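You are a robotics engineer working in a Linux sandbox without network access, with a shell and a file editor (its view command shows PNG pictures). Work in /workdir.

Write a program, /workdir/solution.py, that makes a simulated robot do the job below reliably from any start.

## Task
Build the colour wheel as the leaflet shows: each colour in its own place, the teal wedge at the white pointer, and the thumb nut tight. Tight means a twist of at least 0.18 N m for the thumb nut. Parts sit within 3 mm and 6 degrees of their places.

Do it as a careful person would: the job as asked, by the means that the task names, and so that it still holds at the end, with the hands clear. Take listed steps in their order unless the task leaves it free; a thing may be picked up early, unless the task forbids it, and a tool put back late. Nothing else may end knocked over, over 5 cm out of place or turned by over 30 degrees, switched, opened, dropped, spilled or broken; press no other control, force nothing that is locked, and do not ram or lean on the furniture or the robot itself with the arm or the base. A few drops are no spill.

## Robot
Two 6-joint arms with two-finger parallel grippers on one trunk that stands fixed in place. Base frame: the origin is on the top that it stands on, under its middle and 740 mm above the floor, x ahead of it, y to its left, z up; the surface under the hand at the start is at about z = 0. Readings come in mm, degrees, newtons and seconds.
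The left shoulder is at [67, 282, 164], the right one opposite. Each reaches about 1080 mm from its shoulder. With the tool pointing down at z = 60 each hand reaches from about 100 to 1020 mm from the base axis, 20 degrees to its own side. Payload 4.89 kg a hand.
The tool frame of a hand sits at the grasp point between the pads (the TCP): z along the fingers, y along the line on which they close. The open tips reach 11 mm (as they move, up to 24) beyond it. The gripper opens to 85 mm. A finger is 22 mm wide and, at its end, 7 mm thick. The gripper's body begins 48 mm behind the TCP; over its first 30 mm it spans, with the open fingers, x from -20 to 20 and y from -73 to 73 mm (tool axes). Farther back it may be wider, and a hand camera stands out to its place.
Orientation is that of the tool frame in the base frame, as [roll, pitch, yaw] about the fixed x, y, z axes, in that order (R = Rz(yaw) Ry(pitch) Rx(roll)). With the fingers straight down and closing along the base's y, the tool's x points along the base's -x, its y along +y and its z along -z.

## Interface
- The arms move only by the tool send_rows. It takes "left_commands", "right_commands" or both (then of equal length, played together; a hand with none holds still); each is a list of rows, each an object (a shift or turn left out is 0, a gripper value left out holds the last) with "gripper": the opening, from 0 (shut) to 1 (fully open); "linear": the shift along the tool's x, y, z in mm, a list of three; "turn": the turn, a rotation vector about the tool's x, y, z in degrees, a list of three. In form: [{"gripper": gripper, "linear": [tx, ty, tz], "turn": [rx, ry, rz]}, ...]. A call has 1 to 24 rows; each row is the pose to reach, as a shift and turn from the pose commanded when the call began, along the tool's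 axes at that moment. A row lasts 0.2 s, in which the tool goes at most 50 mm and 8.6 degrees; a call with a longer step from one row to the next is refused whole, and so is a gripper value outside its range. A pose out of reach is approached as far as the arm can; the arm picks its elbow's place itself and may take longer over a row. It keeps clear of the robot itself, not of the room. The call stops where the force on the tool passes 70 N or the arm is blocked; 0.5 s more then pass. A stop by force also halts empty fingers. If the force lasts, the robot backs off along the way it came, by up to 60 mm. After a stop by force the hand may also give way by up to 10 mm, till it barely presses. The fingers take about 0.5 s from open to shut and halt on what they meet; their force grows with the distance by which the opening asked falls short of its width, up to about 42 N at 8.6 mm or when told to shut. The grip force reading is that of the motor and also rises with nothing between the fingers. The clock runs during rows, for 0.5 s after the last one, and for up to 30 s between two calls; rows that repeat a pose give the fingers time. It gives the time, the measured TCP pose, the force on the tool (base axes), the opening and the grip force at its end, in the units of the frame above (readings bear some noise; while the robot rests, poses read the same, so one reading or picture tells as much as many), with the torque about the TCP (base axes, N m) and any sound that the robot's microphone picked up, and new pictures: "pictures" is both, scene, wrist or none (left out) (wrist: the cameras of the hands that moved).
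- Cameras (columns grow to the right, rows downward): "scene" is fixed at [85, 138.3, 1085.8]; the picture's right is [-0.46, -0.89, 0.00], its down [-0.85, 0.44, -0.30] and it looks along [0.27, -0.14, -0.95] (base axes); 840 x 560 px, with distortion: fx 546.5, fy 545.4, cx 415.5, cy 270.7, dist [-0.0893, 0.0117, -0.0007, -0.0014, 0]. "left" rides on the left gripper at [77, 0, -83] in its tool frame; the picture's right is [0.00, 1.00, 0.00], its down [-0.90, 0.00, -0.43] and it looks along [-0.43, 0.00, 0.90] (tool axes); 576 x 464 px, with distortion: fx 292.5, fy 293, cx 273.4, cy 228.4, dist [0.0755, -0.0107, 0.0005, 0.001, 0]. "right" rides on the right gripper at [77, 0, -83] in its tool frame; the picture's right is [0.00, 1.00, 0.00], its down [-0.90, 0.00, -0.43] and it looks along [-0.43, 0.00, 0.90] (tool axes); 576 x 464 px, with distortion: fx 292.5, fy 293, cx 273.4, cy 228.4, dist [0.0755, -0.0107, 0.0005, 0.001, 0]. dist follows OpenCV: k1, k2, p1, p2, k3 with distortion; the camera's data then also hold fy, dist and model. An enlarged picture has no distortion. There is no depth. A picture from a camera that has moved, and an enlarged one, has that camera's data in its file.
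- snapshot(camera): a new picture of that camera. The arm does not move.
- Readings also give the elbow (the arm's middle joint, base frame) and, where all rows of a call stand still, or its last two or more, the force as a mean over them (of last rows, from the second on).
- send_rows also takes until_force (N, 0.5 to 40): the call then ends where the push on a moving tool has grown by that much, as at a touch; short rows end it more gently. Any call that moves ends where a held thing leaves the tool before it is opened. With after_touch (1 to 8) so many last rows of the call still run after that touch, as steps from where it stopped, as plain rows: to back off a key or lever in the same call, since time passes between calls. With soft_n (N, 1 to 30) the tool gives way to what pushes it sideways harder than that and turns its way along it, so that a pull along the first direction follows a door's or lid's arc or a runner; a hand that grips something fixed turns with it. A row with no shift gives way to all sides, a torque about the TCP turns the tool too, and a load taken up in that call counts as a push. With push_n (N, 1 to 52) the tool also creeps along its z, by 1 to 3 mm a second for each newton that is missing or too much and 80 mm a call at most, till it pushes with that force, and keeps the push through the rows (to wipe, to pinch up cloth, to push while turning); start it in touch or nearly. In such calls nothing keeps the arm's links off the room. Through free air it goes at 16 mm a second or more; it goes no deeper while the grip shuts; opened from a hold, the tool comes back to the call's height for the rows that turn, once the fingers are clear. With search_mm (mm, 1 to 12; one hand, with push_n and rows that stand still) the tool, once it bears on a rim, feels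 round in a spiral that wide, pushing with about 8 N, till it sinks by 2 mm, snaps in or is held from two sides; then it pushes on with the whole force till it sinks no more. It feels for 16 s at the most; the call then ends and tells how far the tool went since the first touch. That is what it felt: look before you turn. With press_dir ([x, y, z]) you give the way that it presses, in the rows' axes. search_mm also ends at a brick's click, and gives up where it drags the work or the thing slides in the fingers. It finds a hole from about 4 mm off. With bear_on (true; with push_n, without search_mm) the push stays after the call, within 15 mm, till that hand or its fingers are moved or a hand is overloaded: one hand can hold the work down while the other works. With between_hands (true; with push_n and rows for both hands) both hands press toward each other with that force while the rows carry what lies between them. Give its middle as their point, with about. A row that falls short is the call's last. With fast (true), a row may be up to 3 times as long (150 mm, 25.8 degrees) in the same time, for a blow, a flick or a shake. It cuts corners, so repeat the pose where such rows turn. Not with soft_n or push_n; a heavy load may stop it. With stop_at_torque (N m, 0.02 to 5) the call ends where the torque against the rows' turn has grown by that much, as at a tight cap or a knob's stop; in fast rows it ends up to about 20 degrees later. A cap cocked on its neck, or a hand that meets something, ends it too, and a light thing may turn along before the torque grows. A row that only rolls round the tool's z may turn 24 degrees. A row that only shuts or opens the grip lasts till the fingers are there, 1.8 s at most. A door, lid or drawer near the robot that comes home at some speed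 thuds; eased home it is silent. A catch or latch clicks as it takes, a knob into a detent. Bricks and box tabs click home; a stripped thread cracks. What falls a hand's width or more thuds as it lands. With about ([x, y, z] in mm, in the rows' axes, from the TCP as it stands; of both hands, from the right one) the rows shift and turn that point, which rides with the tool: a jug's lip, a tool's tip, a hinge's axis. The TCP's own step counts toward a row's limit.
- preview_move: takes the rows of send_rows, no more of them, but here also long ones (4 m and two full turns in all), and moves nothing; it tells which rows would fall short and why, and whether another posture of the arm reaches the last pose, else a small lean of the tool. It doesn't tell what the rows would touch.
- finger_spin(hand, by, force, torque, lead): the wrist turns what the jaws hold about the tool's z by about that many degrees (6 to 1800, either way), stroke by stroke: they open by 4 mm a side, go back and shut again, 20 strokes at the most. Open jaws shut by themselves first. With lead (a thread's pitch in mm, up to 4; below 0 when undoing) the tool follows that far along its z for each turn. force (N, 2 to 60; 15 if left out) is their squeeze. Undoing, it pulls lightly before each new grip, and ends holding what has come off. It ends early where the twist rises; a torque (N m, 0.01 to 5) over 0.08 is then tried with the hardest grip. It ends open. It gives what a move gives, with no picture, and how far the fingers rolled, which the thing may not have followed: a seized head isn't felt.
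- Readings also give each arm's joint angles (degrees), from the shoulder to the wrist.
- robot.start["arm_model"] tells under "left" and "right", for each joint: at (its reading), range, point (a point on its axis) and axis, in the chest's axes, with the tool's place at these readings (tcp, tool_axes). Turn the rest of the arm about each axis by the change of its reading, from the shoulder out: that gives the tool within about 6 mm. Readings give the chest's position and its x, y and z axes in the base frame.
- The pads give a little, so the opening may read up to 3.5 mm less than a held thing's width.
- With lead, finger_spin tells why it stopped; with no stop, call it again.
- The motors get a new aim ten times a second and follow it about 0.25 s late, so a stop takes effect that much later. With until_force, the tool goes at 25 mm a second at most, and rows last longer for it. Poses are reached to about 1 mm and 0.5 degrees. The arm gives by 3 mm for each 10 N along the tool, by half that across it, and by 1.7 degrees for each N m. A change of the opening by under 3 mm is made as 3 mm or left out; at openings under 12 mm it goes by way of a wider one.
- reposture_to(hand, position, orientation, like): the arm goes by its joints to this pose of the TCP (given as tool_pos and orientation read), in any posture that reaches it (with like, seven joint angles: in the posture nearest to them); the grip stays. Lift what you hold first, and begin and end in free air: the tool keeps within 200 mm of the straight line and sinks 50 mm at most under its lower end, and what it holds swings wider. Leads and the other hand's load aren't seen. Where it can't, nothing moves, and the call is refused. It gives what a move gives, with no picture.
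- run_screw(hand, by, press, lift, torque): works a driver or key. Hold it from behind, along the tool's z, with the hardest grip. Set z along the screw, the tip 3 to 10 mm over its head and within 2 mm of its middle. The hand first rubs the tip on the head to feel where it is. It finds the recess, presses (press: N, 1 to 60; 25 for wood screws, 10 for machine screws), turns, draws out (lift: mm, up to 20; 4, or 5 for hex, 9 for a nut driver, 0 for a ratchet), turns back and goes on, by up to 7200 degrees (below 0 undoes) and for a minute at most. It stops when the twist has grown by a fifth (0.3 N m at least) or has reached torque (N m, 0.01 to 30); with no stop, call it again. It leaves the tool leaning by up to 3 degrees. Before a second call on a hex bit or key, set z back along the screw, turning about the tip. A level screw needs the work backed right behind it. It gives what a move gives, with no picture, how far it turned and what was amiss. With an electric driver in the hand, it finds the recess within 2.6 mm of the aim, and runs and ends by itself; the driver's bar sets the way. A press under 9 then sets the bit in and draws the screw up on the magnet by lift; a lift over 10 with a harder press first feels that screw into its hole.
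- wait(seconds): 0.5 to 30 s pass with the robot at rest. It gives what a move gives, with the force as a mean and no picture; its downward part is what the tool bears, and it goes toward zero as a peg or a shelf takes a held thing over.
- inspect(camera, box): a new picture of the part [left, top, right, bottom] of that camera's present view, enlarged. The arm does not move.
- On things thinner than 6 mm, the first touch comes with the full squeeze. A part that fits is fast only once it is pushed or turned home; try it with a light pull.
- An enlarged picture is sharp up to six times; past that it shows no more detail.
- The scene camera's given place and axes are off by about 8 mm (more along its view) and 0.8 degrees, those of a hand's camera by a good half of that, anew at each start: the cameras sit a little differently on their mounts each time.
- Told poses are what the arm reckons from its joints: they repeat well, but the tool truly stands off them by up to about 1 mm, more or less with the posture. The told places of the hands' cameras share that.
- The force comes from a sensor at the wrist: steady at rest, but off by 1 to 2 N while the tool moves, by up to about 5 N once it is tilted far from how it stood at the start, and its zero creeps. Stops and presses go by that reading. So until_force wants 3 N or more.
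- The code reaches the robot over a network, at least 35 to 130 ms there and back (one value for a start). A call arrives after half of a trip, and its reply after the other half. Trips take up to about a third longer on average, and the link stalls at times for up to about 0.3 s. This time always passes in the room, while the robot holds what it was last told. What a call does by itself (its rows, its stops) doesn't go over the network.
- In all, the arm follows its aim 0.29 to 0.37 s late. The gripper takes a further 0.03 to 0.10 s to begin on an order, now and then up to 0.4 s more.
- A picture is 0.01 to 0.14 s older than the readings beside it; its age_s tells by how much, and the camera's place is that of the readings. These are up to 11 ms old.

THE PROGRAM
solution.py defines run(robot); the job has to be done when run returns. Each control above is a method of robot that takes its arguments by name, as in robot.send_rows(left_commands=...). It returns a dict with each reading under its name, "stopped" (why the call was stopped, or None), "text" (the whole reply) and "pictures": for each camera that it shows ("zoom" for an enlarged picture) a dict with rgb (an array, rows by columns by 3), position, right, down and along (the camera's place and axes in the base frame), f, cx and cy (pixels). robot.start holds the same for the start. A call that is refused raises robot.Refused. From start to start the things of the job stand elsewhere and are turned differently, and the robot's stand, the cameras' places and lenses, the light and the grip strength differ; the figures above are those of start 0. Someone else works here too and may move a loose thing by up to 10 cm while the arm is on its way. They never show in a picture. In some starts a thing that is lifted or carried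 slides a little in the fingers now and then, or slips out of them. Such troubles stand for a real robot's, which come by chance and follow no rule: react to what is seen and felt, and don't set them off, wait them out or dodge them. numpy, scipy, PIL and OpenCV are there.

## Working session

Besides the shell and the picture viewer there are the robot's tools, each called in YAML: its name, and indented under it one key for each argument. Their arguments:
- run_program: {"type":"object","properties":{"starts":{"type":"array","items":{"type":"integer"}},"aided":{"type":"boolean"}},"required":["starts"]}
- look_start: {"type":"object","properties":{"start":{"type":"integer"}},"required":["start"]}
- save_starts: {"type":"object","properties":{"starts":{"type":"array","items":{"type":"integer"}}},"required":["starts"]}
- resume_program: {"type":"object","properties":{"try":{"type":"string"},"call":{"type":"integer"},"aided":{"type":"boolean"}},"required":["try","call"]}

Start 0 reads:
t: 0.0
left_tool_pos: [523.8, 308.2, 323.7]
left_orientation: [-180.0, 0.0, -180.0]
left_force: [0.0, 0.0, 0.0]
left_wrist_torque: [0.0, 0.0, 0.0]
left_grip_width: 85.1
left_gripper_force: 0.0
left_joint angles: [-2.8, -4.5, 0.0, 97.7, 93.2, 90.0, -2.8]
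left_elbow: [26.8, 411.1, 588.1]
right_tool_pos: [635.9, -224.7, 282.5]
right_orientation: [-180.0, 0.0, 180.0]
right_force: [0.0, 0.0, 0.0]
right_wrist_torque: [0.0, 0.0, 0.0]
right_grip_width: 85.1
right_gripper_force: 0.1
right_joint angles: [6.0, 14.2, 0.0, 83.3, 97.6, 90.0, 6.0]
right_elbow: [163.0, -401.9, 576.0]
chest position: [-0.0, -0.2, 164.3]
chest axes: [[1.0, 0.0, 0.0], [0.0, 1.0, 0.0], [0.0, 0.0, 1.0]]
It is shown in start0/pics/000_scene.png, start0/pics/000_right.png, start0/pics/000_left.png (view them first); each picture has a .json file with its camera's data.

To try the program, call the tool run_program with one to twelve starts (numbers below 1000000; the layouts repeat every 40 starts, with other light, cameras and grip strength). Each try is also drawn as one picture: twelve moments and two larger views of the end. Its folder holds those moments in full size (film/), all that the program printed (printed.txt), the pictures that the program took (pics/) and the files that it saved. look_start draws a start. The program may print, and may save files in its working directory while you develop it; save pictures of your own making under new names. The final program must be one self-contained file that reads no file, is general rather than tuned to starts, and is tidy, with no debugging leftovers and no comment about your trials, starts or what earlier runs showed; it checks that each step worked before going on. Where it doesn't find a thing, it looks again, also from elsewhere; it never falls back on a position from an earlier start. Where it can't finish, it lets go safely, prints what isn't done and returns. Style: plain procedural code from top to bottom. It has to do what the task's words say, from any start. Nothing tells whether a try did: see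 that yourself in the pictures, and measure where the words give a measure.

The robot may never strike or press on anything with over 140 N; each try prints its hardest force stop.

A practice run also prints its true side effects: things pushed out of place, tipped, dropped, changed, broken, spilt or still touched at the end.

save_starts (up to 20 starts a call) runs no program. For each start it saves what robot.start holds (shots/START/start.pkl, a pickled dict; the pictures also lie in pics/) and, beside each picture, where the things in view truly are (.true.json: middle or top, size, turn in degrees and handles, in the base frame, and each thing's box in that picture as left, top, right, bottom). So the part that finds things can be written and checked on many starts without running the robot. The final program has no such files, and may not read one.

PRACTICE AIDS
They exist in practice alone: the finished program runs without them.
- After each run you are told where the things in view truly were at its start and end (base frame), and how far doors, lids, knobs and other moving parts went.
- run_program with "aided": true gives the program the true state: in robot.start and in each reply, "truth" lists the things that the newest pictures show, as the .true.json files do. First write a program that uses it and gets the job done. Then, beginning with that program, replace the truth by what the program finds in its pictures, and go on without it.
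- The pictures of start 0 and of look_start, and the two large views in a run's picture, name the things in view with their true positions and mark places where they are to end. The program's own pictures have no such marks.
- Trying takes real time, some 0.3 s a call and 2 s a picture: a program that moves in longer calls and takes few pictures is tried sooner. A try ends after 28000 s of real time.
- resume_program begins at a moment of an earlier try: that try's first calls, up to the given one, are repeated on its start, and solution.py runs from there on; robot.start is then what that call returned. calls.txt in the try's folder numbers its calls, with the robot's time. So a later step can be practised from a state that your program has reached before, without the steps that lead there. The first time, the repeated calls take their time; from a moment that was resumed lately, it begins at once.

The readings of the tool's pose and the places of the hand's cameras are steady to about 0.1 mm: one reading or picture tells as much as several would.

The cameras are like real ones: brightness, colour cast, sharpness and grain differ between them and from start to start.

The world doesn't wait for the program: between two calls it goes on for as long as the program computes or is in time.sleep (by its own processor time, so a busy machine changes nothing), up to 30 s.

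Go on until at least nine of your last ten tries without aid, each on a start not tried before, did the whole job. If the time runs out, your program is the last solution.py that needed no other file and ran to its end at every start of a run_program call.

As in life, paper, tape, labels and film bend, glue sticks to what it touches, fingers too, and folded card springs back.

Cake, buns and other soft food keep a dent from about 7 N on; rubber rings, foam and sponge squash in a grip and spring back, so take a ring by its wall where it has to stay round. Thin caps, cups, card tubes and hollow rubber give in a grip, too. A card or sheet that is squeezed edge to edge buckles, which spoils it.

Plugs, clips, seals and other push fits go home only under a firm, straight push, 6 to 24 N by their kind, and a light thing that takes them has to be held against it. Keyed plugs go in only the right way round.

```bash
cd /workdir; ls -laR . | head -50; cat start0/pics/*.json; nproc; free -g; python3 -c "import cv2, scipy, numpy; print(cv2.__version__, scipy.__version__, numpy.__version__)"
```

```text
.:
total 16
drwxr-xr-x  4 agent agent 4096 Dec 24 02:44 .
drwxr-xr-x 22 root  root  4096 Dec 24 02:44 ..
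drwxr-xr-x  2 agent agent 4096 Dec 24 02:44 pics
drwxr-xr-x  3 agent agent 4096 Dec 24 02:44 start0

./pics:
total 8
drwxr-xr-x 2 agent agent 4096 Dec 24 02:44 .
drwxr-xr-x 4 agent agent 4096 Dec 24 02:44 ..

./start0:
total 12
drwxr-xr-x 3 agent agent 4096 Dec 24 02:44 .
drwxr-xr-x 4 agent agent 4096 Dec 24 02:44 ..
drwxr-xr-x 2 agent agent 4096 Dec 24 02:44 pics

./start0/pics:
total 1408
drwxr-xr-x 2 agent agent   4096 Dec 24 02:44 .
drwxr-xr-x 3 agent agent   4096 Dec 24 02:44 ..
-rw-r--r-- 1 agent agent    268 Jan  1  1970 000_left.json
-rw-r--r-- 1 agent agent 367587 Jan  1  1970 000_left.png
-rw-r--r-- 1 agent agent    269 Jan  1  1970 000_right.json
-rw-r--r-- 1 agent agent 331005 Jan  1  1970 000_right.png
-rw-r--r-- 1 agent agent    274 Jan  1  1970 000_scene.json
-rw-r--r-- 1 agent agent 720720 Jan  1  1970 000_scene.png
{"position": [448.0, 308.0, 406.7], "right": [-0.0, 1.0, -0.0004], "down": [0.9027, 0.0001, 0.4302], "along": [0.4302, -0.0004, -0.9027], "f": 292.5, "cx": 273.4, "cy": 228.4, "fy": 293.0, "dist": [0.0755, -0.0107, 0.0005, 0.001, 0], "model": "radial", "age_s": 0.018}{"position": [559.8, -224.5, 366.3], "right": [-0.0004, 1.0, -0.0001], "down": [0.9024, 0.0003, 0.431], "along": [0.431, 0.0002, -0.9024], "f": 292.5, "cx": 273.4, "cy": 228.4, "fy": 293.0, "dist": [0.0755, -0.0107, 0.0005, 0.001, 0], "model": "radial", "age_s": 0.037}{"position": [85.0, 138.3, 1085.8], "right": [-0.4626, -0.8866, 0.0], "down": [-0.8453, 0.4411, -0.3015], "along": [0.2673, -0.1395, -0.9535], "f": 546.5, "cx": 415.5, "cy": 270.7, "fy": 545.4, "dist": [-0.0893, 0.0117, -0.0007, -0.0014, 0], "model": "radial", "age_s": 0.1}2
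               total        used        free      shared  buff/cache   available
Mem:               3           0           3           0           0           3
Swap:              0           0           0
4.12.0 1.16.1 2.3.5
```

View /workdir/start0/pics/000_scene.png

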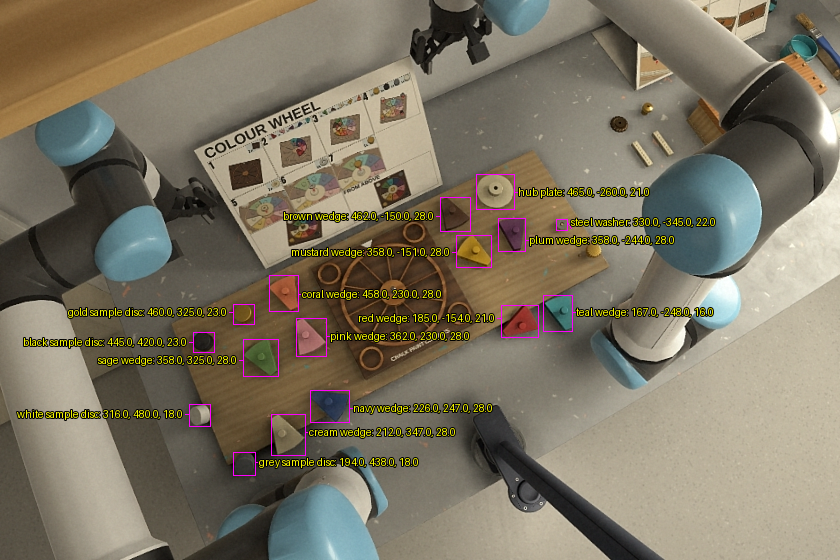

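View /workdir/start0/pics/000_right.png

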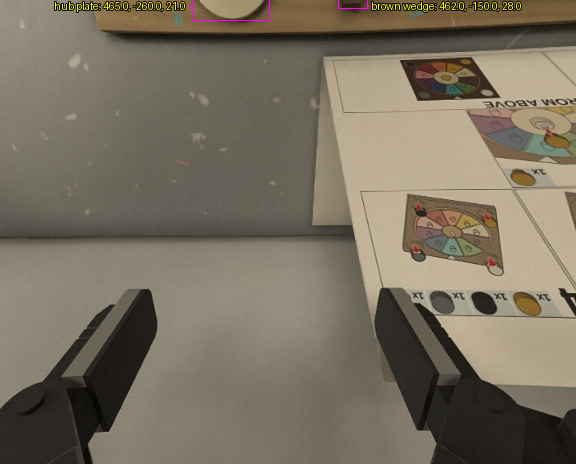

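View /workdir/start0/pics/000_left.png

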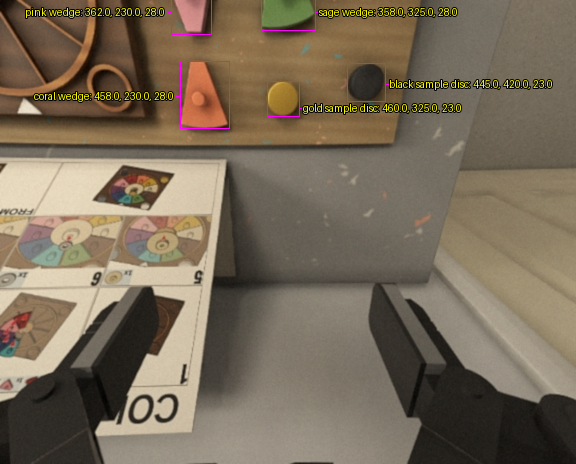

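save_starts:
  starts: [0,1,2,3,4,5,6,7,8,9,10,11,12,13,14,15,16,17,18,19]

```text
shots/0: start.pkl, pics/000_scene.true.json, pics/000_right.true.json, pics/000_left.true.json
shots/1: start.pkl, pics/000_scene.true.json, pics/000_right.true.json, pics/000_left.true.json
shots/2: start.pkl, pics/000_scene.true.json, pics/000_right.true.json, pics/000_left.true.json
shots/3: start.pkl, pics/000_scene.true.json, pics/000_right.true.json, pics/000_left.true.json
shots/4: start.pkl, pics/000_scene.true.json, pics/000_right.true.json, pics/000_left.true.json
shots/5: start.pkl, pics/000_scene.true.json, pics/000_right.true.json, pics/000_left.true.json
shots/6: start.pkl, pics/000_scene.true.json, pics/000_right.true.json, pics/000_left.true.json
shots/7: start.pkl, pics/000_scene.true.json, pics/000_right.true.json, pics/000_left.true.json
shots/8: start.pkl, pics/000_scene.true.json, pics/000_right.true.json, pics/000_left.true.json
shots/9: start.pkl, pics/000_scene.true.json, pics/000_right.true.json, pics/000_left.true.json
shots/10: start.pkl, pics/000_scene.true.json, pics/000_right.true.json, pics/000_left.true.json
shots/11: start.pkl, pics/000_scene.true.json, pics/000_right.true.json, pics/000_left.true.json
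shots/12: start.pkl, pics/000_scene.true.json, pics/000_right.true.json, pics/000_left.true.json
shots/13: start.pkl, pics/000_scene.true.json, pics/000_right.true.json, pics/000_left.true.json
shots/14: start.pkl, pics/000_scene.true.json, pics/000_right.true.json, pics/000_left.true.json
shots/15: start.pkl, pics/000_scene.true.json, pics/000_right.true.json, pics/000_left.true.json
shots/16: start.pkl, pics/000_scene.true.json, pics/000_right.true.json, pics/000_left.true.json
shots/17: start.pkl, pics/000_scene.true.json, pics/000_right.true.json, pics/000_left.true.json
shots/18: start.pkl, pics/000_scene.true.json, pics/000_right.true.json, pics/000_left.true.json
shots/19: start.pkl, pics/000_scene.true.json, pics/000_right.true.json, pics/000_left.true.json
```

look_start:
  start: 1

```text
t: 0.0
left_tool_pos: [512.4, 229.1, 296.9]
left_orientation: [180.0, 0.0, -180.0]
left_force: [0.0, 0.0, 0.0]
left_wrist_torque: [0.0, 0.0, 0.0]
left_grip_width: 85.0
left_gripper_force: 0.0
left_joint angles: [7.0, -2.2, 0.0, 99.6, 97.4, 90.0, 7.1]
left_elbow: [43.0, 415.1, 588.9]
right_tool_pos: [554.0, -220.9, 257.5]
right_orientation: [180.0, 0.1, -179.9]
right_force: [0.0, 0.0, 0.0]
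right_wrist_torque: [0.0, 0.0, 0.0]
right_grip_width: 85.0
right_gripper_force: 0.0
right_joint angles: [7.4, 4.5, 0.0, 98.5, 103.1, 90.0, 7.3]
right_elbow: [92.0, -409.0, 588.0]
chest position: [-0.1, 0.1, 163.9]
chest axes: [[1.0, 0.0, 0.0], [0.0, 1.0, 0.0], [0.0, 0.0, 1.0]]
pictures: runs/002_start1/pics/000_scene.png, runs/002_start1/pics/000_right.png, runs/002_start1/pics/000_left.png
```

save_starts:
  starts: [20,21,22,23,24,25,26,27,28,29,30,31,32,33,34,35,36,37,38,39]

```text
shots/20: start.pkl, pics/000_scene.true.json, pics/000_right.true.json, pics/000_left.true.json
shots/21: start.pkl, pics/000_scene.true.json, pics/000_right.true.json, pics/000_left.true.json
shots/22: start.pkl, pics/000_scene.true.json, pics/000_right.true.json, pics/000_left.true.json
shots/23: start.pkl, pics/000_scene.true.json, pics/000_right.true.json, pics/000_left.true.json
shots/24: start.pkl, pics/000_scene.true.json, pics/000_right.true.json, pics/000_left.true.json
shots/25: start.pkl, pics/000_scene.true.json, pics/000_right.true.json, pics/000_left.true.json
shots/26: start.pkl, pics/000_scene.true.json, pics/000_right.true.json, pics/000_left.true.json
shots/27: start.pkl, pics/000_scene.true.json, pics/000_right.true.json, pics/000_left.true.json
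shots/28: start.pkl, pics/000_scene.true.json, pics/000_right.true.json, pics/000_left.true.json
shots/29: start.pkl, pics/000_scene.true.json, pics/000_right.true.json, pics/000_left.true.json
shots/30: start.pkl, pics/000_scene.true.json, pics/000_right.true.json, pics/000_left.true.json
shots/31: start.pkl, pics/000_scene.true.json, pics/000_right.true.json, pics/000_left.true.json
shots/32: start.pkl, pics/000_scene.true.json, pics/000_right.true.json, pics/000_left.true.json
shots/33: start.pkl, pics/000_scene.true.json, pics/000_right.true.json, pics/000_left.true.json
shots/34: start.pkl, pics/000_scene.true.json, pics/000_right.true.json, pics/000_left.true.json
shots/35: start.pkl, pics/000_scene.true.json, pics/000_right.true.json, pics/000_left.true.json
shots/36: start.pkl, pics/000_scene.true.json, pics/000_right.true.json, pics/000_left.true.json
shots/37: start.pkl, pics/000_scene.true.json, pics/000_right.true.json, pics/000_left.true.json
shots/38: start.pkl, pics/000_scene.true.json, pics/000_right.true.json, pics/000_left.true.json
shots/39: start.pkl, pics/000_scene.true.json, pics/000_right.true.json, pics/000_left.true.json
```

```bash
cd /workdir; ls shots/0 shots/0/pics; cat shots/0/pics/000_scene.true.json; echo; python3 -c "
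import pickle
s=pickle.load(open('shots/0/start.pkl','rb'))
for k,v in s.items():
    if k=='pictures':
        for c,p in v.items(): print(c,{a:(b if a!='rgb' else b.shape) for a,b in p.items()})
    else: print(k,v)
"
```

```text
shots/0:
pics
start.pkl

shots/0/pics:
000_left.json
000_left.png
000_left.true.json
000_right.json
000_right.png
000_right.true.json
000_scene.json
000_scene.png
000_scene.true.json
{"time_s": 0.0, "things": [{"name": "teal wedge", "centre": [167.0, -248.0, 16.0], "size": [57.0, 69.0, 31.0], "yaw": -100.0, "tilt": 0, "foot_top_z": [0.0, 31.0], "box": [543, 295, 572, 331]}, {"name": "navy wedge", "centre": [226.0, 247.0, 28.0], "size": [57.0, 69.0, 31.0], "yaw": 128.0, "tilt": 0, "foot_top_z": [12.0, 43.0], "box": [310, 390, 349, 422]}, {"name": "plum wedge", "centre": [358.0, -244.0, 28.0], "size": [57.0, 69.0, 31.0], "yaw": -110.0, "tilt": 0, "foot_top_z": [12.0, 43.0], "box": [498, 218, 525, 251]}, {"name": "pink wedge", "centre": [362.0, 230.0, 28.0], "size": [57.0, 69.0, 31.0], "yaw": 90.0, "tilt": 0, "foot_top_z": [12.0, 43.0], "box": [296, 318, 326, 356]}, {"name": "red wedge", "centre": [185.0, -154.0, 21.0], "size": [57.0, 69.0, 31.0], "yaw": -174.0, "tilt": 25, "foot_top_z": [-9.0, 51.0], "box": [501, 305, 538, 337]}, {"name": "coral wedge", "centre": [458.0, 230.0, 28.0], "size": [57.0, 69.0, 31.0], "yaw": -90.0, "tilt": 0, "foot_top_z": [12.0, 43.0], "box": [269, 275, 298, 311]}, {"name": "mustard wedge", "centre": [358.0, -151.0, 28.0], "size": [57.0, 69.0, 31.0], "yaw": -65.0, "tilt": 0, "foot_top_z": [12.0, 43.0], "box": [456, 235, 491, 267]}, {"name": "cream wedge", "centre": [212.0, 347.0, 28.0], "size": [57.0, 69.0, 31.0], "yaw": 95.0, "tilt": 0, "foot_top_z": [12.0, 43.0], "box": [271, 414, 305, 455]}, {"name": "brown wedge",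 "centre": [462.0, -150.0, 28.0], "size": [57.0, 69.0, 31.0], "yaw": 90.0, "tilt": 0, "foot_top_z": [12.0, 43.0], "box": [440, 197, 470, 231]}, {"name": "sage wedge", "centre": [358.0, 325.0, 28.0], "size": [57.0, 69.0, 31.0], "yaw": -80.0, "tilt": 0, "foot_top_z": [12.0, 43.0], "box": [243, 339, 278, 376]}, {"name": "white sample disc", "centre": [316.0, 480.0, 18.0], "size": [36.0, 36.0, 22.0], "yaw": 171.0, "tilt": 35, "foot_top_z": [-3.0, 40.0], "box": [189, 404, 210, 426]}, {"name": "grey sample disc", "centre": [194.0, 438.0, 18.0], "size": [36.0, 36.0, 22.0], "yaw": -33.0, "tilt": 31, "foot_top_z": [-4.0, 40.0], "box": [233, 452, 255, 475]}, {"name": "black sample disc", "centre": [445.0, 420.0, 23.0], "size": [36.0, 36.0, 22.0], "yaw": -90.0, "tilt": 0, "foot_top_z": [12.0, 34.0], "box": [193, 332, 214, 352]}, {"name": "gold sample disc", "centre": [460.0, 325.0, 23.0], "size": [36.0, 36.0, 22.0], "yaw": -90.0, "tilt": 0, "foot_top_z": [12.0, 34.0], "box": [233, 304, 254, 324]}, {"name": "hub plate", "centre": [465.0, -260.0, 21.0], "size": [80.0, 80.0, 18.0], "yaw": -90.0, "tilt": 0, "foot_top_z": [12.0, 30.0], "box": [476, 174, 514, 209]}, {"name": "steel washer", "centre": [330.0, -345.0, 22.0], "size": [24.0, 24.0, 4.0], "yaw": -90.0, "tilt": 0, "foot_top_z": [20.0, 24.0], "box": [556, 219, 567, 230]}]}
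stopped None
text t: 0.0
left_tool_pos: [523.8, 308.2, 323.7]
left_orientation: [-180.0, 0.0, -180.0]
left_force: [0.0, 0.0, 0.0]
left_wrist_torque: [0.0, 0.0, 0.0]
left_grip_width: 85.1
left_gripper_force: 0.0
left_joint angles: [-2.8, -4.5, 0.0, 97.7, 93.2, 90.0, -2.8]
left_elbow: [26.8, 411.1, 588.1]
right_tool_pos: [635.9, -224.7, 282.5]
right_orientation: [-180.0, 0.0, 180.0]
right_force: [0.0, 0.0, 0.0]
right_wrist_torque: [0.0, 0.0, 0.0]
right_grip_width: 85.1
right_gripper_force: 0.1
right_joint angles: [6.0, 14.2, 0.0, 83.3, 97.6, 90.0, 6.0]
right_elbow: [163.0, -401.9, 576.0]
chest position: [-0.0, -0.2, 164.3]
chest axes: [[1.0, 0.0, 0.0], [0.0, 1.0, 0.0], [0.0, 0.0, 1.0]]
t 0.0
left_tool_pos [523.8, 308.2, 323.7]
left_orientation [-180.0, 0.0, -180.0]
left_force [0.0, 0.0, 0.0]
left_wrist_torque [0.0, 0.0, 0.0]
left_grip_width 85.1
left_gripper_force 0.0
left_joint angles [-2.8, -4.5, 0.0, 97.7, 93.2, 90.0, -2.8]
left_elbow [26.8, 411.1, 588.1]
right_tool_pos [635.9, -224.7, 282.5]
right_orientation [-180.0, 0.0, 180.0]
right_force [0.0, 0.0, 0.0]
right_wrist_torque [0.0, 0.0, 0.0]
right_grip_width 85.1
right_gripper_force 0.1
right_joint angles [6.0, 14.2, 0.0, 83.3, 97.6, 90.0, 6.0]
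right_elbow [163.0, -401.9, 576.0]
chest position [-0.0, -0.2, 164.3]
chest axes [[1.0, 0.0, 0.0], [0.0, 1.0, 0.0], [0.0, 0.0, 1.0]]
scene {'position': array([  85. ,  138.3, 1085.8]), 'right': array([-0.4626, -0.8866,  0.    ]), 'down': array([-0.8453,  0.4411, -0.3015]), 'along': array([ 0.2673, -0.1395, -0.9535]), 'f': 546.5, 'cx': 415.5, 'cy': 270.7, 'fy': 545.4, 'dist': array([-0.0893,  0.0117, -0.0007, -0.0014,  0.    ]), 'model': 'radial', 'age_s': 0.1, 'rgb': (560, 840, 3)}
right {'position': array([ 559.8, -224.5,  366.3]), 'right': array([-4.e-04,  1.e+00, -1.e-04]), 'down': array([9.024e-01, 3.000e-04, 4.310e-01]), 'along': array([ 4.310e-01,  2.000e-04, -9.024e-01]), 'f': 292.5, 'cx': 273.4, 'cy': 228.4, 'fy': 293.0, 'dist': array([ 0.0755, -0.0107,  0.0005,  0.001 ,  0.    ]), 'model': 'radial', 'age_s': 0.037, 'rgb': (464, 576, 3)}
left {'position': array([448. , 308. , 406.7]), 'right': array([-0.e+00,  1.e+00, -4.e-04]), 'down': array([9.027e-01, 1.000e-04, 4.302e-01]), 'along': array([ 4.302e-01, -4.000e-04, -9.027e-01]), 'f': 292.5, 'cx': 273.4, 'cy': 228.4, 'fy': 293.0, 'dist': array([ 0.0755, -0.0107,  0.0005,  0.001 ,  0.    ]), 'model': 'radial', 'age_s': 0.018, 'rgb': (464, 576, 3)}
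arm_model {'left': {'at': [-2.79, -4.5, 0.0, 97.74, 93.23, 90.0, -2.8], 'range': [[-170.0, 170.0], [-95.0, 112.0], [0.0, 0.0], [2.0, 164.0], [-66.0, 273.0], [-170.0, 170.0], [-175.0, 175.0]], 'point': [[60.0, 420.0, 0.0], [66.7, 282.2, 0.0], [66.7, 282.2, 0.0], [27.0, 411.4, 423.7], [417.9, 430.4, 401.6], [424.1, 303.6, 401.6], [524.0, 308.4, 301.6]], 'axis': [[0.0, 0.0, -1.0], [-0.0487, 0.9988, 0.0], [0.0, 0.0, 0.0], [-0.0487, 0.9988, 0.0], [0.0487, -0.9988, 0.0], [0.9988, 0.0487, -0.0001], [0.0001, 0.0, 1.0]], 'slides': [False, False, False, False, False, False, False], 'tcp': [523.9, 308.4, 159.5], 'tool_axes': [[-1.0, 0.0001, 0.0001], [0.0001, 1.0, 0.0], [-0.0001, 0.0, -1.0]]}, 'right': {'at': [5.99, 14.24, 0.0, 83.29, 97.55, 89.98, 5.98], 'range': [[-170.0, 170.0], [-95.0, 112.0], [0.0, 0.0], [2.0, 164.0], [-66.0, 273.0], [-170.0, 170.0], [-175.0, 175.0]], 'point': [[60.0, -420.0, 0.0], [45.6, -282.8, 0.0], [45.6, -282.8, 0.0], [163.2, -402.1, 412.0], [549.7, -361.6, 360.6], [536.5, -235.3, 360.6], [636.0, -224.8, 260.7]], 'axis': [[0.0, 0.0, 1.0], [-0.1043, 0.9945, 0.0], [0.0, 0.0, 0.0], [-0.1043, 0.9945, 0.0], [0.1043, -0.9945, 0.0], [-0.9945, -0.1043, -0.0005], [0.0004, 0.0004, -1.0]], 'slides': [False, False, False, False, False, False, False], 'tcp': [636.0, -224.8, 118.6], 'tool_axes': [[-1.0, -0.0002, -0.0004], [-0.0002, 1.0, 0.0004], [0.0004, 0.0004, -1.0]]}}
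```

View /workdir/runs/002_start1/pics/000_scene.png

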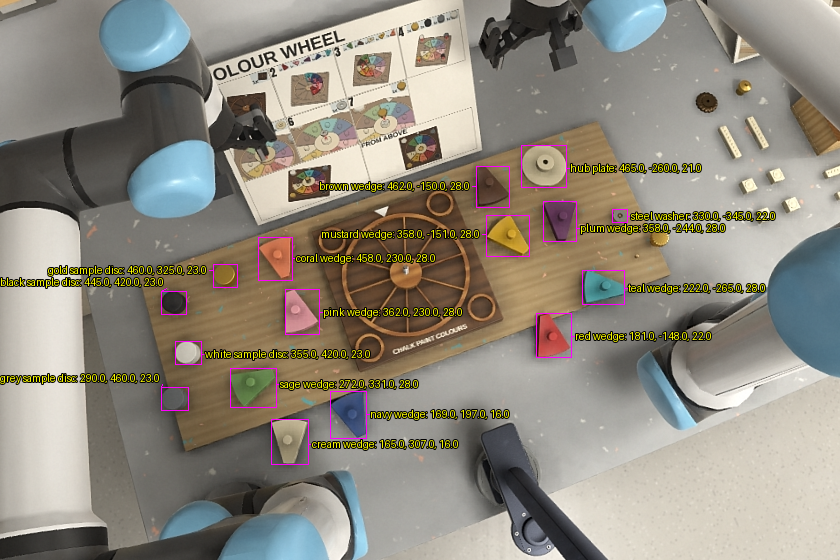

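```bash
cd /workdir; python3 -c "
import json,collections
d=collections.defaultdict(list)
for s in range(40):
    seen={}
    for c in ['scene','left','right']:
        for t in json.load(open(f'shots/{s}/pics/000_{c}.true.json'))['things']:
            seen[t['name']]=t
    for n,t in seen.items(): d[n].append((s,t))
for n,l in d.items():
    print('==',n,len(l), l[0][1]['size'], set(k for s,t in l for k in t))
    print('; '.join(f\"{s}:{t['centre'][0]:.0f},{t['centre'][1]:.0f},{t['centre'][2]:.0f} y{t['yaw']:.0f}\"+(f\" T{t['tilt']}\" if t.get('tilt') else '') for s,t in l))
"
cat > solution.py <<'E'
from PIL import Image
def run(robot):
    r=robot.inspect(camera="scene", box=[190,50,450,280])
    r=robot.inspect(camera="scene", box=[300,200,490,390])
    r=robot.inspect(camera="scene", box=[530,190,630,280])
    print(r['text'])
    print({k:v for k,v in r['pictures']['zoom'].items() if k!='rgb'}, r['pictures']['zoom']['rgb'].shape)
    r=robot.inspect(camera="scene", box=[200,120,320,220])
    r=robot.inspect(camera="scene", box=[310,70,430,170])
    r=robot.inspect(camera="scene", box=[225,180,345,270])
    r=robot.inspect(camera="scene", box=[320,135,440,225])
E
```

```text
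== teal wedge 38 [57.0, 69.0, 31.0] {'centre', 'size', 'name', 'foot_top_z', 'yaw', 'tilt'}
0:167,-248,16 y-100; 1:222,-265,28 y-25; 2:183,-261,16 y16; 3:164,-267,16 y-177; 4:232,-281,28 y75; 5:227,-313,28 y126; 6:185,-311,28 y-47; 7:232,-287,28 y-179; 8:191,-245,24 y61 T14; 9:161,-338,16 y-72; 10:167,-120,20 y-56 T16; 11:173,-249,22 y-90 T11; 12:225,-317,28 y151; 13:134,100,24 y46 T14; 14:164,-297,16 y-66; 15:155,-264,16 y-123; 16:163,-298,16 y85; 17:186,-280,22 y-27 T22; 18:183,-72,22 y-147 T17; 19:178,-250,22 y-99 T12; 20:178,-256,22 y138 T11; 22:179,-293,22 y-54 T13; 23:168,-289,19 y-31 T15; 24:187,-356,23 y-62 T15; 25:173,-314,16 y138; 26:226,-273,28 y80; 27:264,-160,28 y-85; 28:246,-290,28 y66; 30:166,-236,19 y-55 T16; 31:216,-279,28 y-101; 32:176,-277,20 y-35 T20; 33:230,-290,28 y-180; 34:206,-256,28 y164; 35:258,-45,28 y-90; 36:196,-268,25 y3 T22; 37:167,-310,20 y-57 T16; 38:166,-261,20 y-59 T16; 39:155,-304,16 y-19
== navy wedge 36 [57.0, 69.0, 31.0] {'centre', 'size', 'name', 'foot_top_z', 'yaw', 'tilt'}
0:226,247,28 y128; 1:169,197,16 y-87; 2:258,229,28 y-65; 3:258,179,28 y-65; 4:175,222,19 y-172 T15; 5:194,226,24 y-143 T24; 6:208,179,28 y-65; 7:170,229,20 y-47 T19; 8:157,224,16 y-20; 9:155,127,16 y-166; 11:258,229,28 y-65; 12:166,197,16 y-16; 13:144,585,25 y133 T15; 14:218,229,28 y47; 15:243,195,28 y-60; 16:153,276,16 y-146; 17:167,169,16 y38; 19:169,236,16 y-101; 20:172,156,22 y-90 T11; 21:170,254,16 y179; 22:195,194,25 y-91 T18; 23:186,177,23 y103 T14; 24:170,166,16 y53; 25:168,232,16 y123; 26:169,238,16 y-80; 28:258,229,28 y-65; 29:175,132,16 y20; 30:222,222,28 y-123; 32:258,229,28 y-65; 33:213,225,28 y43; 34:208,179,28 y-65; 35:258,429,28 y-65; 36:258,229,28 y-65; 37:159,251,16 y-79; 38:258,229,28 y-65; 39:270,266,28 y3
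== plum wedge 40 [57.0, 69.0, 31.0] {'centre', 'box', 'size', 'name', 'foot_top_z', 'yaw', 'tilt'}
0:358,-244,28 y-110; 1:358,-244,28 y-110; 2:358,-244,28 y-110; 3:358,-294,28 y-110; 4:358,-244,28 y-110; 5:358,-244,28 y-110; 6:308,-294,28 y-110; 7:358,-244,28 y-110; 8:358,-244,28 y-110; 9:358,-294,28 y-110; 10:358,-44,28 y-110; 11:358,-244,28 y-110; 12:358,-244,28 y-110; 13:308,106,28 y-110; 14:358,-244,28 y-110; 15:358,-294,28 y-110; 16:358,-244,28 y-110; 17:358,-244,28 y-110; 18:358,-44,28 y-110; 19:358,-244,28 y-110; 20:358,-244,28 y-110; 21:358,-244,28 y-110; 22:358,-294,28 y-110; 23:358,-294,28 y-110; 24:358,-294,28 y-110; 25:358,-244,28 y-110; 26:358,-244,28 y-110; 27:358,-144,28 y-110; 28:358,-244,28 y-110; 29:358,-294,28 y-110; 30:358,-244,28 y-110; 31:358,-244,28 y-110; 32:358,-244,28 y-110; 33:358,-244,28 y-110; 34:308,-294,28 y-110; 35:358,-44,28 y-110; 36:358,-244,28 y-110; 37:358,-244,28 y-110; 38:358,-244,28 y-110; 39:358,-244,28 y-110
== pink wedge 40 [57.0, 69.0, 31.0] {'centre', 'box', 'size', 'name', 'foot_top_z', 'yaw', 'tilt'}
0:362,230,28 y90; 1:362,230,28 y90; 2:362,230,28 y90; 3:362,180,28 y90; 4:362,230,28 y90; 5:362,230,28 y90; 6:312,180,28 y90; 7:362,230,28 y90; 8:362,230,28 y90; 9:362,180,28 y90; 10:362,430,28 y90; 11:362,230,28 y90; 12:362,230,28 y90; 13:312,580,28 y90; 14:362,230,28 y90; 15:362,180,28 y90; 16:362,230,28 y90; 17:362,230,28 y90; 18:362,430,28 y90; 19:362,230,28 y90; 20:362,230,28 y90; 21:362,230,28 y90; 22:362,180,28 y90; 23:362,180,28 y90; 24:362,180,28 y90; 25:362,230,28 y90; 26:362,230,28 y90; 27:362,330,28 y90; 28:368,225,28 y-111; 29:362,180,28 y90; 30:362,230,28 y90; 31:362,230,28 y90; 32:362,230,28 y90; 33:362,230,28 y90; 34:312,180,28 y90; 35:362,430,28 y90; 36:362,230,28 y90; 37:362,230,28 y90; 38:362,230,28 y90; 39:362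,230,28 y90
== red wedge 38 [57.0, 69.0, 31.0] {'centre', 'size', 'name', 'foot_top_z', 'yaw', 'tilt'}
0:185,-154,21 y-174 T25; 1:181,-148,22 y86 T13; 2:258,-150,28 y-80; 3:257,-233,28 y9; 4:215,-170,28 y160; 5:240,-154,28 y105; 6:208,-200,28 y-80; 7:258,-150,28 y-80; 8:258,-150,28 y-80; 9:257,-212,28 y163; 10:166,33,16 y-109; 11:247,-144,28 y169; 12:185,-187,24 y118 T15; 13:165,208,28 y167; 14:159,-168,16 y14; 15:258,-200,28 y-80; 17:184,-164,23 y-105 T14; 18:258,50,28 y-80; 19:186,-157,21 y-156 T25; 20:258,-150,28 y-80; 21:258,-150,28 y-80; 22:258,-200,28 y-80; 23:258,-200,28 y-80; 24:236,-242,28 y-127; 25:216,-146,28 y-130; 26:163,-158,16 y127; 27:172,-98,21 y96 T11; 28:166,-182,16 y-15; 29:258,-200,28 y-80; 30:258,-150,28 y-80; 31:192,-160,25 y66 T15; 32:229,-163,28 y-12; 34:117,-205,16 y14; 35:170,-17,16 y170; 36:208,-155,28 y-79; 37:258,-150,28 y-80; 38:225,-156,28 y128; 39:158,-193,16 y176
== coral wedge 40 [57.0, 69.0, 31.0] {'centre', 'box', 'size', 'name', 'foot_top_z', 'yaw', 'tilt'}
0:458,230,28 y-90; 1:458,230,28 y-90; 2:458,230,28 y-90; 3:484,171,28 y-163; 4:482,255,28 y-90; 5:458,230,28 y-90; 6:408,180,28 y-90; 7:458,230,28 y-90; 8:458,230,28 y-90; 9:458,180,28 y-90; 10:458,430,28 y-90; 11:458,230,28 y-90; 12:458,230,28 y-90; 13:398,579,28 y90; 14:458,230,28 y-90; 15:458,180,28 y-90; 16:458,230,28 y-90; 17:458,230,28 y-90; 18:458,430,28 y-90; 19:458,230,28 y-90; 20:458,230,28 y-90; 21:478,226,28 y-98; 22:458,180,28 y-90; 23:458,180,28 y-90; 24:458,180,28 y-90; 25:450,222,28 y81; 26:458,230,28 y-90; 27:458,330,28 y-90; 28:458,230,28 y-90; 29:457,180,28 y-90; 30:458,230,28 y-90; 31:458,230,28 y-90; 32:458,230,28 y-90; 33:458,230,28 y-90; 34:408,180,28 y-90; 35:458,430,28 y-90; 36:458,230,28 y-90; 37:458,230,28 y-90; 38:478,248,28 y-83; 39:457,230,28 y-90
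== mustard wedge 40 [57.0, 69.0, 31.0] {'centre', 'box', 'size', 'name', 'foot_top_z', 'yaw', 'tilt'}
0:358,-151,28 y-65; 1:358,-151,28 y-65; 2:358,-151,28 y-65; 3:358,-201,28 y-65; 4:358,-151,28 y-65; 5:358,-151,28 y-65; 6:308,-201,28 y-65; 7:358,-151,28 y-65; 8:358,-151,28 y-65; 9:358,-201,28 y-65; 10:358,49,28 y-65; 11:358,-151,28 y-65; 12:323,-136,28 y-100; 13:308,199,28 y-65; 14:358,-151,28 y-65; 15:358,-201,28 y-65; 16:358,-151,28 y-65; 17:358,-151,28 y-65; 18:358,49,28 y-65; 19:347,-148,28 y105; 20:358,-151,28 y-65; 21:358,-151,28 y-65; 22:358,-201,28 y-65; 23:358,-201,28 y-65; 24:358,-201,28 y-65; 25:358,-151,28 y-65; 26:358,-151,28 y-65; 27:358,-51,28 y-65; 28:358,-151,28 y-65; 29:358,-201,28 y-65; 30:358,-151,28 y-65; 31:358,-151,28 y-65; 32:358,-151,28 y-65; 33:358,-151,28 y-65; 34:308,-201,28 y-65; 35:358,49,28 y-65; 36:358,-151,28 y-65; 37:358,-151,28 y-65; 38:382,-146,28 y176; 39:358,-151,28 y-65
== cream wedge 39 [57.0, 69.0, 31.0] {'centre', 'size', 'name', 'foot_top_z', 'yaw', 'tilt'}
0:212,347,28 y95; 1:165,307,16 y-108; 2:233,343,28 y81; 3:243,278,28 y24; 4:164,355,16 y-114; 5:246,349,28 y176; 6:208,276,28 y-110; 7:187,337,21 y-21 T24; 8:191,376,23 y-168 T25; 9:181,319,16 y13; 10:171,557,21 y95 T11; 11:234,339,28 y144; 12:197,344,25 y172 T21; 13:155,723,28 y-12; 14:192,345,25 y141 T14; 15:230,287,28 y-107; 16:258,326,28 y-110; 17:172,329,16 y-178; 19:195,343,25 y-125 T20; 20:258,326,28 y-110; 21:258,326,28 y-110; 22:233,286,28 y-175; 23:185,291,23 y-93 T14; 24:186,271,23 y-94 T14; 25:170,338,20 y-37 T17; 26:211,336,28 y48; 27:217,446,28 y1; 28:214,365,28 y70; 29:258,276,28 y-110; 30:213,314,28 y-88; 31:224,327,28 y124; 32:164,322,16 y-175; 33:198,347,26 y9 T22; 34:110,288,16 y-134; 35:157,563,16 y-40; 36:197,372,26 y88 T19; 37:258,326,28 y-110; 38:273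,325,28 y6; 39:165,336,16 y-67
== brown wedge 40 [57.0, 69.0, 31.0] {'centre', 'box', 'size', 'name', 'foot_top_z', 'yaw', 'tilt'}
0:462,-150,28 y90; 1:462,-150,28 y90; 2:462,-150,28 y90; 3:462,-200,28 y90; 4:462,-150,28 y90; 5:462,-150,28 y90; 6:412,-200,28 y90; 7:478,-147,28 y12; 8:459,-140,28 y81; 9:462,-200,28 y90; 10:462,50,28 y90; 11:462,-150,28 y90; 12:462,-150,28 y90; 13:421,210,28 y10; 14:462,-150,28 y90; 15:462,-200,28 y90; 16:462,-150,28 y90; 17:454,-142,28 y25; 18:462,50,28 y90; 19:462,-150,28 y90; 20:462,-150,28 y90; 21:462,-150,28 y90; 22:462,-200,28 y90; 23:462,-200,28 y90; 24:462,-200,28 y90; 25:462,-150,28 y90; 26:462,-150,28 y90; 27:462,-50,28 y90; 28:462,-150,28 y90; 29:463,-200,28 y90; 30:462,-150,28 y90; 31:462,-150,28 y90; 32:462,-150,28 y90; 33:462,-150,28 y90; 34:412,-200,28 y90; 35:462,50,28 y90; 36:462,-150,28 y90; 37:462,-150,28 y90; 38:462,-150,28 y90; 39:463,-150,28 y90
== sage wedge 40 [57.0, 69.0, 31.0] {'centre', 'size', 'name', 'foot_top_z', 'yaw', 'tilt'}
0:358,325,28 y-80; 1:272,331,28 y7; 2:358,325,28 y-80; 3:358,275,28 y-80; 4:358,325,28 y-80; 5:358,325,28 y-80; 6:308,275,28 y-80; 7:358,325,28 y-80; 8:358,325,28 y-80; 9:358,275,28 y-80; 10:358,525,28 y-80; 11:358,325,28 y-80; 12:358,325,28 y-80; 13:308,675,28 y-80; 14:358,325,28 y-80; 15:358,275,28 y-80; 16:358,325,28 y-80; 17:358,325,28 y-80; 18:358,525,28 y-80; 19:358,325,28 y-80; 20:358,325,28 y-80; 21:358,325,28 y-80; 22:358,275,28 y-80; 23:358,275,28 y-80; 24:358,275,28 y-80; 25:358,325,28 y-80; 26:358,325,28 y-80; 27:358,425,28 y-80; 28:358,325,28 y-80; 29:357,275,28 y-80; 30:358,325,28 y-80; 31:358,325,28 y-80; 32:358,325,28 y-80; 33:358,325,28 y-80; 34:308,275,28 y-80; 35:358,525,28 y-80; 36:358,325,28 y-80; 37:358,325,28 y-80; 38:358,325,28 y-80; 39:357,325,28 y-80
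== white sample disc 40 [36.0, 36.0, 22.0] {'centre', 'size', 'name', 'foot_top_z', 'yaw', 'tilt'}
0:316,480,18 y171 T35; 1:355,420,23 y-90; 2:355,420,23 y-90; 3:208,375,23 y85; 4:323,479,19 y176 T39; 5:355,420,23 y-90; 6:305,370,23 y-90; 7:316,483,17 y117 T28; 8:240,484,17 y171 T27; 9:195,391,19 y99 T37; 10:355,620,23 y-90; 11:355,420,23 y-90; 12:355,420,23 y-90; 13:305,770,23 y-90; 14:320,397,23 y-177; 15:316,431,18 y31 T32; 16:316,435,23 y33; 17:304,483,17 y-55 T29; 18:322,662,23 y82; 19:195,463,18 y100 T34; 20:182,407,18 y89 T90; 21:294,479,19 y-7 T38; 22:355,370,23 y-90; 23:355,370,23 y-90; 24:298,434,17 y126 T28; 25:355,420,23 y-90; 26:355,420,23 y-90; 27:355,520,23 y-90; 28:318,443,23 y65; 29:264,433,17 y-134 T28; 30:355,420,23 y-90; 31:325,418,23 y92; 32:233,484,17 y-127 T27; 33:310,481,18 y-174 T33; 34:305,370,23 y-90; 35:275,616,23 y-70; 36:199,485,17 y-107 T25; 37:267,453,23 y-101; 38:250,462,23 y-160; 39:245,484,17 y153 T27
== grey sample disc 39 [36.0, 36.0, 22.0] {'centre', 'size', 'name', 'foot_top_z', 'yaw', 'tilt'}
0:194,438,18 y-33 T31; 1:290,460,23 y168; 3:265,370,23 y-90; 4:208,454,23 y-89; 5:214,483,18 y-18 T28; 6:236,399,23 y-68; 7:180,429,18 y94 T90; 8:311,424,23 y125; 9:270,342,23 y-33; 10:219,657,23 y-108; 11:233,452,23 y129; 12:248,457,23 y-30; 13:238,814,23 y-47; 14:227,429,23 y-69; 15:207,429,19 y24 T37; 16:254,434,23 y60; 17:231,406,23 y-80; 18:263,646,23 y1; 19:299,404,23 y-162; 20:277,402,23 y176; 21:275,413,23 y-101; 22:244,384,23 y-154; 23:238,379,23 y92; 24:214,369,23 y-123; 25:214,423,23 y-5; 26:259,438,23 y-127; 27:198,582,17 y-77 T28; 28:210,455,23 y162; 29:265,370,23 y-90; 30:264,467,23 y1; 31:279,484,17 y77 T27; 32:307,479,19 y-175 T37; 33:226,424,23 y50; 34:238,417,23 y6; 35:191,658,17 y36 T27; 36:266,465,23 y100; 37:209,464,23 y114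; 38:181,412,18 y86 T90; 39:214,413,23 y-60
== black sample disc 40 [36.0, 36.0, 22.0] {'centre', 'size', 'name', 'foot_top_z', 'yaw', 'tilt'}
0:445,420,23 y-90; 1:445,420,23 y-90; 2:445,420,23 y-90; 3:445,370,23 y-90; 4:445,420,23 y-90; 5:445,420,23 y-90; 6:395,370,23 y-90; 7:445,420,23 y-90; 8:445,420,23 y-90; 9:315,431,18 y-8 T33; 10:445,620,23 y-90; 11:445,420,23 y-90; 12:445,420,23 y-90; 13:142,827,17 y52 T26; 14:445,420,23 y-90; 15:445,370,23 y-90; 16:445,420,23 y-90; 17:289,421,23 y80; 18:445,620,23 y-90; 19:445,420,23 y-90; 20:445,420,23 y-90; 21:445,420,23 y-90; 22:445,370,23 y-90; 23:302,434,17 y-145 T27; 24:445,370,23 y-90; 25:445,420,23 y-90; 26:445,420,23 y-90; 27:301,531,23 y-163; 28:445,420,23 y-90; 29:194,360,18 y39 T32; 30:445,420,23 y-90; 31:445,420,23 y-90; 32:445,420,23 y-90; 33:445,420,23 y-90; 34:395,370,23 y-90; 35:445,620,23 y-90; 36:445,420,23 y-90; 37:445,420,23 y-90; 38:445,420,23 y-90; 39:445,420,23 y-90
== gold sample disc 39 [36.0, 36.0, 22.0] {'centre', 'size', 'name', 'foot_top_z', 'yaw', 'tilt'}
0:460,325,23 y-90; 1:460,325,23 y-90; 2:460,325,23 y-90; 3:460,275,23 y-90; 4:460,325,23 y-90; 5:460,325,23 y-90; 6:410,275,23 y-90; 7:460,325,23 y-90; 8:460,325,23 y-90; 9:460,275,23 y-90; 10:460,525,23 y-90; 11:460,325,23 y-90; 12:460,325,23 y-90; 13:410,675,23 y-90; 14:460,325,23 y-90; 15:460,275,23 y-90; 16:460,325,23 y-90; 17:460,325,23 y-90; 18:460,525,23 y-90; 19:312,482,18 y-145 T30; 20:460,325,23 y-90; 21:460,325,23 y-90; 22:304,435,17 y-178 T26; 23:460,275,23 y-90; 24:460,275,23 y-90; 25:460,325,23 y-90; 26:460,325,23 y-90; 27:460,425,23 y-90; 28:460,325,23 y-90; 29:460,275,23 y-90; 30:460,325,23 y-90; 32:460,325,23 y-90; 33:460,325,23 y-90; 34:249,358,23 y79; 35:460,525,23 y-90; 36:460,325,23 y-90; 37:460,325,23 y-90; 38:312,403,23 y96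; 39:318,445,23 y-15
== hub plate 40 [80.0, 80.0, 18.0] {'centre', 'box', 'size', 'name', 'foot_top_z', 'yaw', 'tilt'}
0:465,-260,21 y-90; 1:465,-260,21 y-90; 2:465,-260,21 y-90; 3:465,-310,21 y-90; 4:465,-260,21 y-90; 5:465,-260,21 y-90; 6:415,-310,21 y-90; 7:465,-260,21 y-90; 8:465,-260,21 y-90; 9:465,-310,21 y-90; 10:465,-60,21 y-90; 11:465,-260,21 y-90; 12:465,-260,21 y-90; 13:415,90,21 y-90; 14:465,-260,21 y-90; 15:465,-310,21 y-90; 16:465,-260,21 y-90; 17:465,-260,21 y-90; 18:465,-60,21 y-90; 19:465,-260,21 y-90; 20:465,-260,21 y-90; 21:465,-260,21 y-90; 22:465,-310,21 y-90; 23:465,-310,21 y-90; 24:465,-310,21 y-90; 25:465,-260,21 y-90; 26:465,-260,21 y-90; 27:465,-160,21 y-90; 28:465,-260,21 y-90; 29:465,-310,21 y-90; 30:465,-260,21 y-90; 31:465,-260,21 y-90; 32:465,-260,21 y-90; 33:465,-260,21 y-90; 34:415,-310,21 y-90; 35:465,-60,21 y-90; 36:465,-260,21 y-90; 37:465,-260,21 y-90; 38:465,-260,21 y-90; 39:465,-260,21 y-90
== steel washer 40 [24.0, 24.0, 4.0] {'centre', 'box', 'size', 'name', 'foot_top_z', 'yaw', 'tilt'}
0:330,-345,22 y-90; 1:330,-345,22 y-90; 2:330,-345,22 y-90; 3:330,-395,22 y-90; 4:330,-345,22 y-90; 5:330,-345,22 y-90; 6:280,-395,22 y-90; 7:330,-345,22 y-90; 8:330,-345,22 y-90; 9:330,-395,22 y-90; 10:330,-145,22 y-90; 11:330,-345,22 y-90; 12:330,-345,22 y-90; 13:280,5,22 y-90; 14:330,-345,22 y-90; 15:330,-395,22 y-90; 16:330,-345,22 y-90; 17:330,-345,22 y-90; 18:330,-145,22 y-90; 19:330,-345,22 y-90; 20:330,-345,22 y-90; 21:330,-345,22 y-90; 22:330,-395,22 y-90; 23:330,-395,22 y-90; 24:330,-395,22 y-90; 25:330,-345,22 y-90; 26:330,-345,22 y-90; 27:330,-245,22 y-90; 28:330,-345,22 y-90; 29:330,-395,22 y-90; 30:330,-345,22 y-90; 31:330,-345,22 y-90; 32:330,-345,22 y-90; 33:330,-345,22 y-90; 34:280,-395,22 y-90; 35:330,-145,22 y-90; 36:330,-345,22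 y-90; 37:330,-345,22 y-90; 38:330,-345,22 y-90; 39:330,-345,22 y-90
== thumb nut 7 [30.0, 30.0, 27.0] {'centre', 'box', 'size', 'name', 'foot_top_z', 'yaw', 'tilt'}
2:148,-342,14 y74 T180; 10:246,-217,14 y-142; 16:275,-358,26 y25; 18:207,-151,26 y101; 27:170,-263,14 y159; 31:210,-363,26 y9; 33:280,-410,14 y-135
== colour leaflet 4 [420.0, 193.0, 265.0] {'centre', 'box', 'size', 'name', 'foot_top_z', 'yaw', 'tilt'}
18:631,240,133 y-90; 21:631,40,133 y-90; 29:630,0,133 y-91; 31:628,25,133 y-90
```

run_program:
  starts: [0]

```text
start 0: the program ran to its end; ended at 1 s after 7 calls; force stops 0; side effects: none; picture: runs/004_start0/film.png
truly, at the start (base frame, mm): teal wedge middle [167.0, -248.0, 16.0], turned -100.0 degrees; navy wedge middle [226.0, 247.0, 28.0], turned 128.0 degrees; plum wedge middle [358.0, -244.0, 28.0], turned -110.0 degrees; pink wedge middle [362.0, 230.0, 28.0], turned 90.0 degrees; red wedge middle [185.0, -154.0, 21.0], turned -174.0 degrees; coral wedge middle [458.0, 230.0, 28.0], turned -90.0 degrees; mustard wedge middle [358.0, -151.0, 28.0], turned -65.0 degrees; cream wedge middle [212.0, 347.0, 28.0], turned 95.0 degrees; brown wedge middle [462.0, -150.0, 28.0], turned 90.0 degrees; sage wedge middle [358.0, 325.0, 28.0], turned -80.0 degrees; white sample disc middle [316.0, 480.0, 18.0], turned 171.0 degrees; grey sample disc middle [194.0, 438.0, 18.0], turned -33.0 degrees; black sample disc middle [445.0, 420.0, 23.0], turned -90.0 degrees; gold sample disc middle [460.0, 325.0, 23.0], turned -90.0 degrees; hub plate middle [465.0, -260.0, 21.0], turned -90.0 degrees; steel washer middle [330.0, -345.0, 22.0], turned -90.0 degrees
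truly, at the end (base frame, mm): teal wedge middle [167.0, -248.0, 16.0], turned -100.0 degrees; navy wedge middle [226.0, 247.0, 28.0], turned 128.0 degrees; plum wedge middle [358.0, -244.0, 28.0], turned -110.0 degrees; pink wedge middle [362.0, 230.0, 28.0], turned 90.0 degrees; red wedge middle [185.0, -154.0, 21.0], turned -174.0 degrees; coral wedge middle [458.0, 230.0, 28.0], turned -90.0 degrees; mustard wedge middle [358.0, -151.0, 28.0], turned -65.0 degrees; cream wedge middle [212.0, 347.0, 28.0], turned 95.0 degrees; brown wedge middle [462.0, -150.0, 28.0], turned 90.0 degrees; sage wedge middle [358.0, 325.0, 28.0], turned -80.0 degrees; white sample disc middle [316.0, 480.0, 18.0], turned 171.0 degrees; grey sample disc middle [194.0, 438.0, 18.0], turned -33.0 degrees; black sample disc middle [445.0, 420.0, 23.0], turned -90.0 degrees; gold sample disc middle [460.0, 325.0, 23.0], turned -90.0 degrees; hub plate middle [465.0, -260.0, 21.0], turned -90.0 degrees; steel washer middle [330.0, -345.0, 22.0], turned -90.0 degrees
6.16 times; it has an f, cx and cy of its own
{'position': array([  85. ,  138.3, 1085.8]), 'right': array([-0.4626, -0.8866,  0.    ]), 'down': array([-0.8453,  0.4411, -0.3015]), 'along': array([ 0.2673, -0.1395, -0.9535]), 'f': 3365.2, 'cx': -606.5, 'cy': 505.7, 'age_s': 0.119} (564, 840, 3)
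```

```bash
cd /workdir; ls -R runs/004_start0; cat runs/004_start0/calls.txt
```

```text
runs/004_start0:
calls.txt
film
film.png
pics
printed.txt
solution.py

runs/004_start0/film:
00_0s.png
01_0s.png
02_0s.png
03_0s.png
04_0s.png
05_0s.png
06_1s.png
07_1s.png
08_1s.png
09_1s.png
10_1s.png
11_1s.png

runs/004_start0/pics:
000_left.json
000_left.png
000_right.json
000_right.png
000_scene.json
000_scene.png
001_zoom.json
001_zoom.png
002_zoom.json
002_zoom.png
003_zoom.json
003_zoom.png
004_zoom.json
004_zoom.png
005_zoom.json
005_zoom.png
006_zoom.json
006_zoom.png
007_zoom.json
007_zoom.png
1 0.1 s inspect
2 0.3 s inspect
3 0.4 s inspect
4 0.6 s inspect
5 0.7 s inspect
6 0.9 s inspect
7 1.0 s inspect
```

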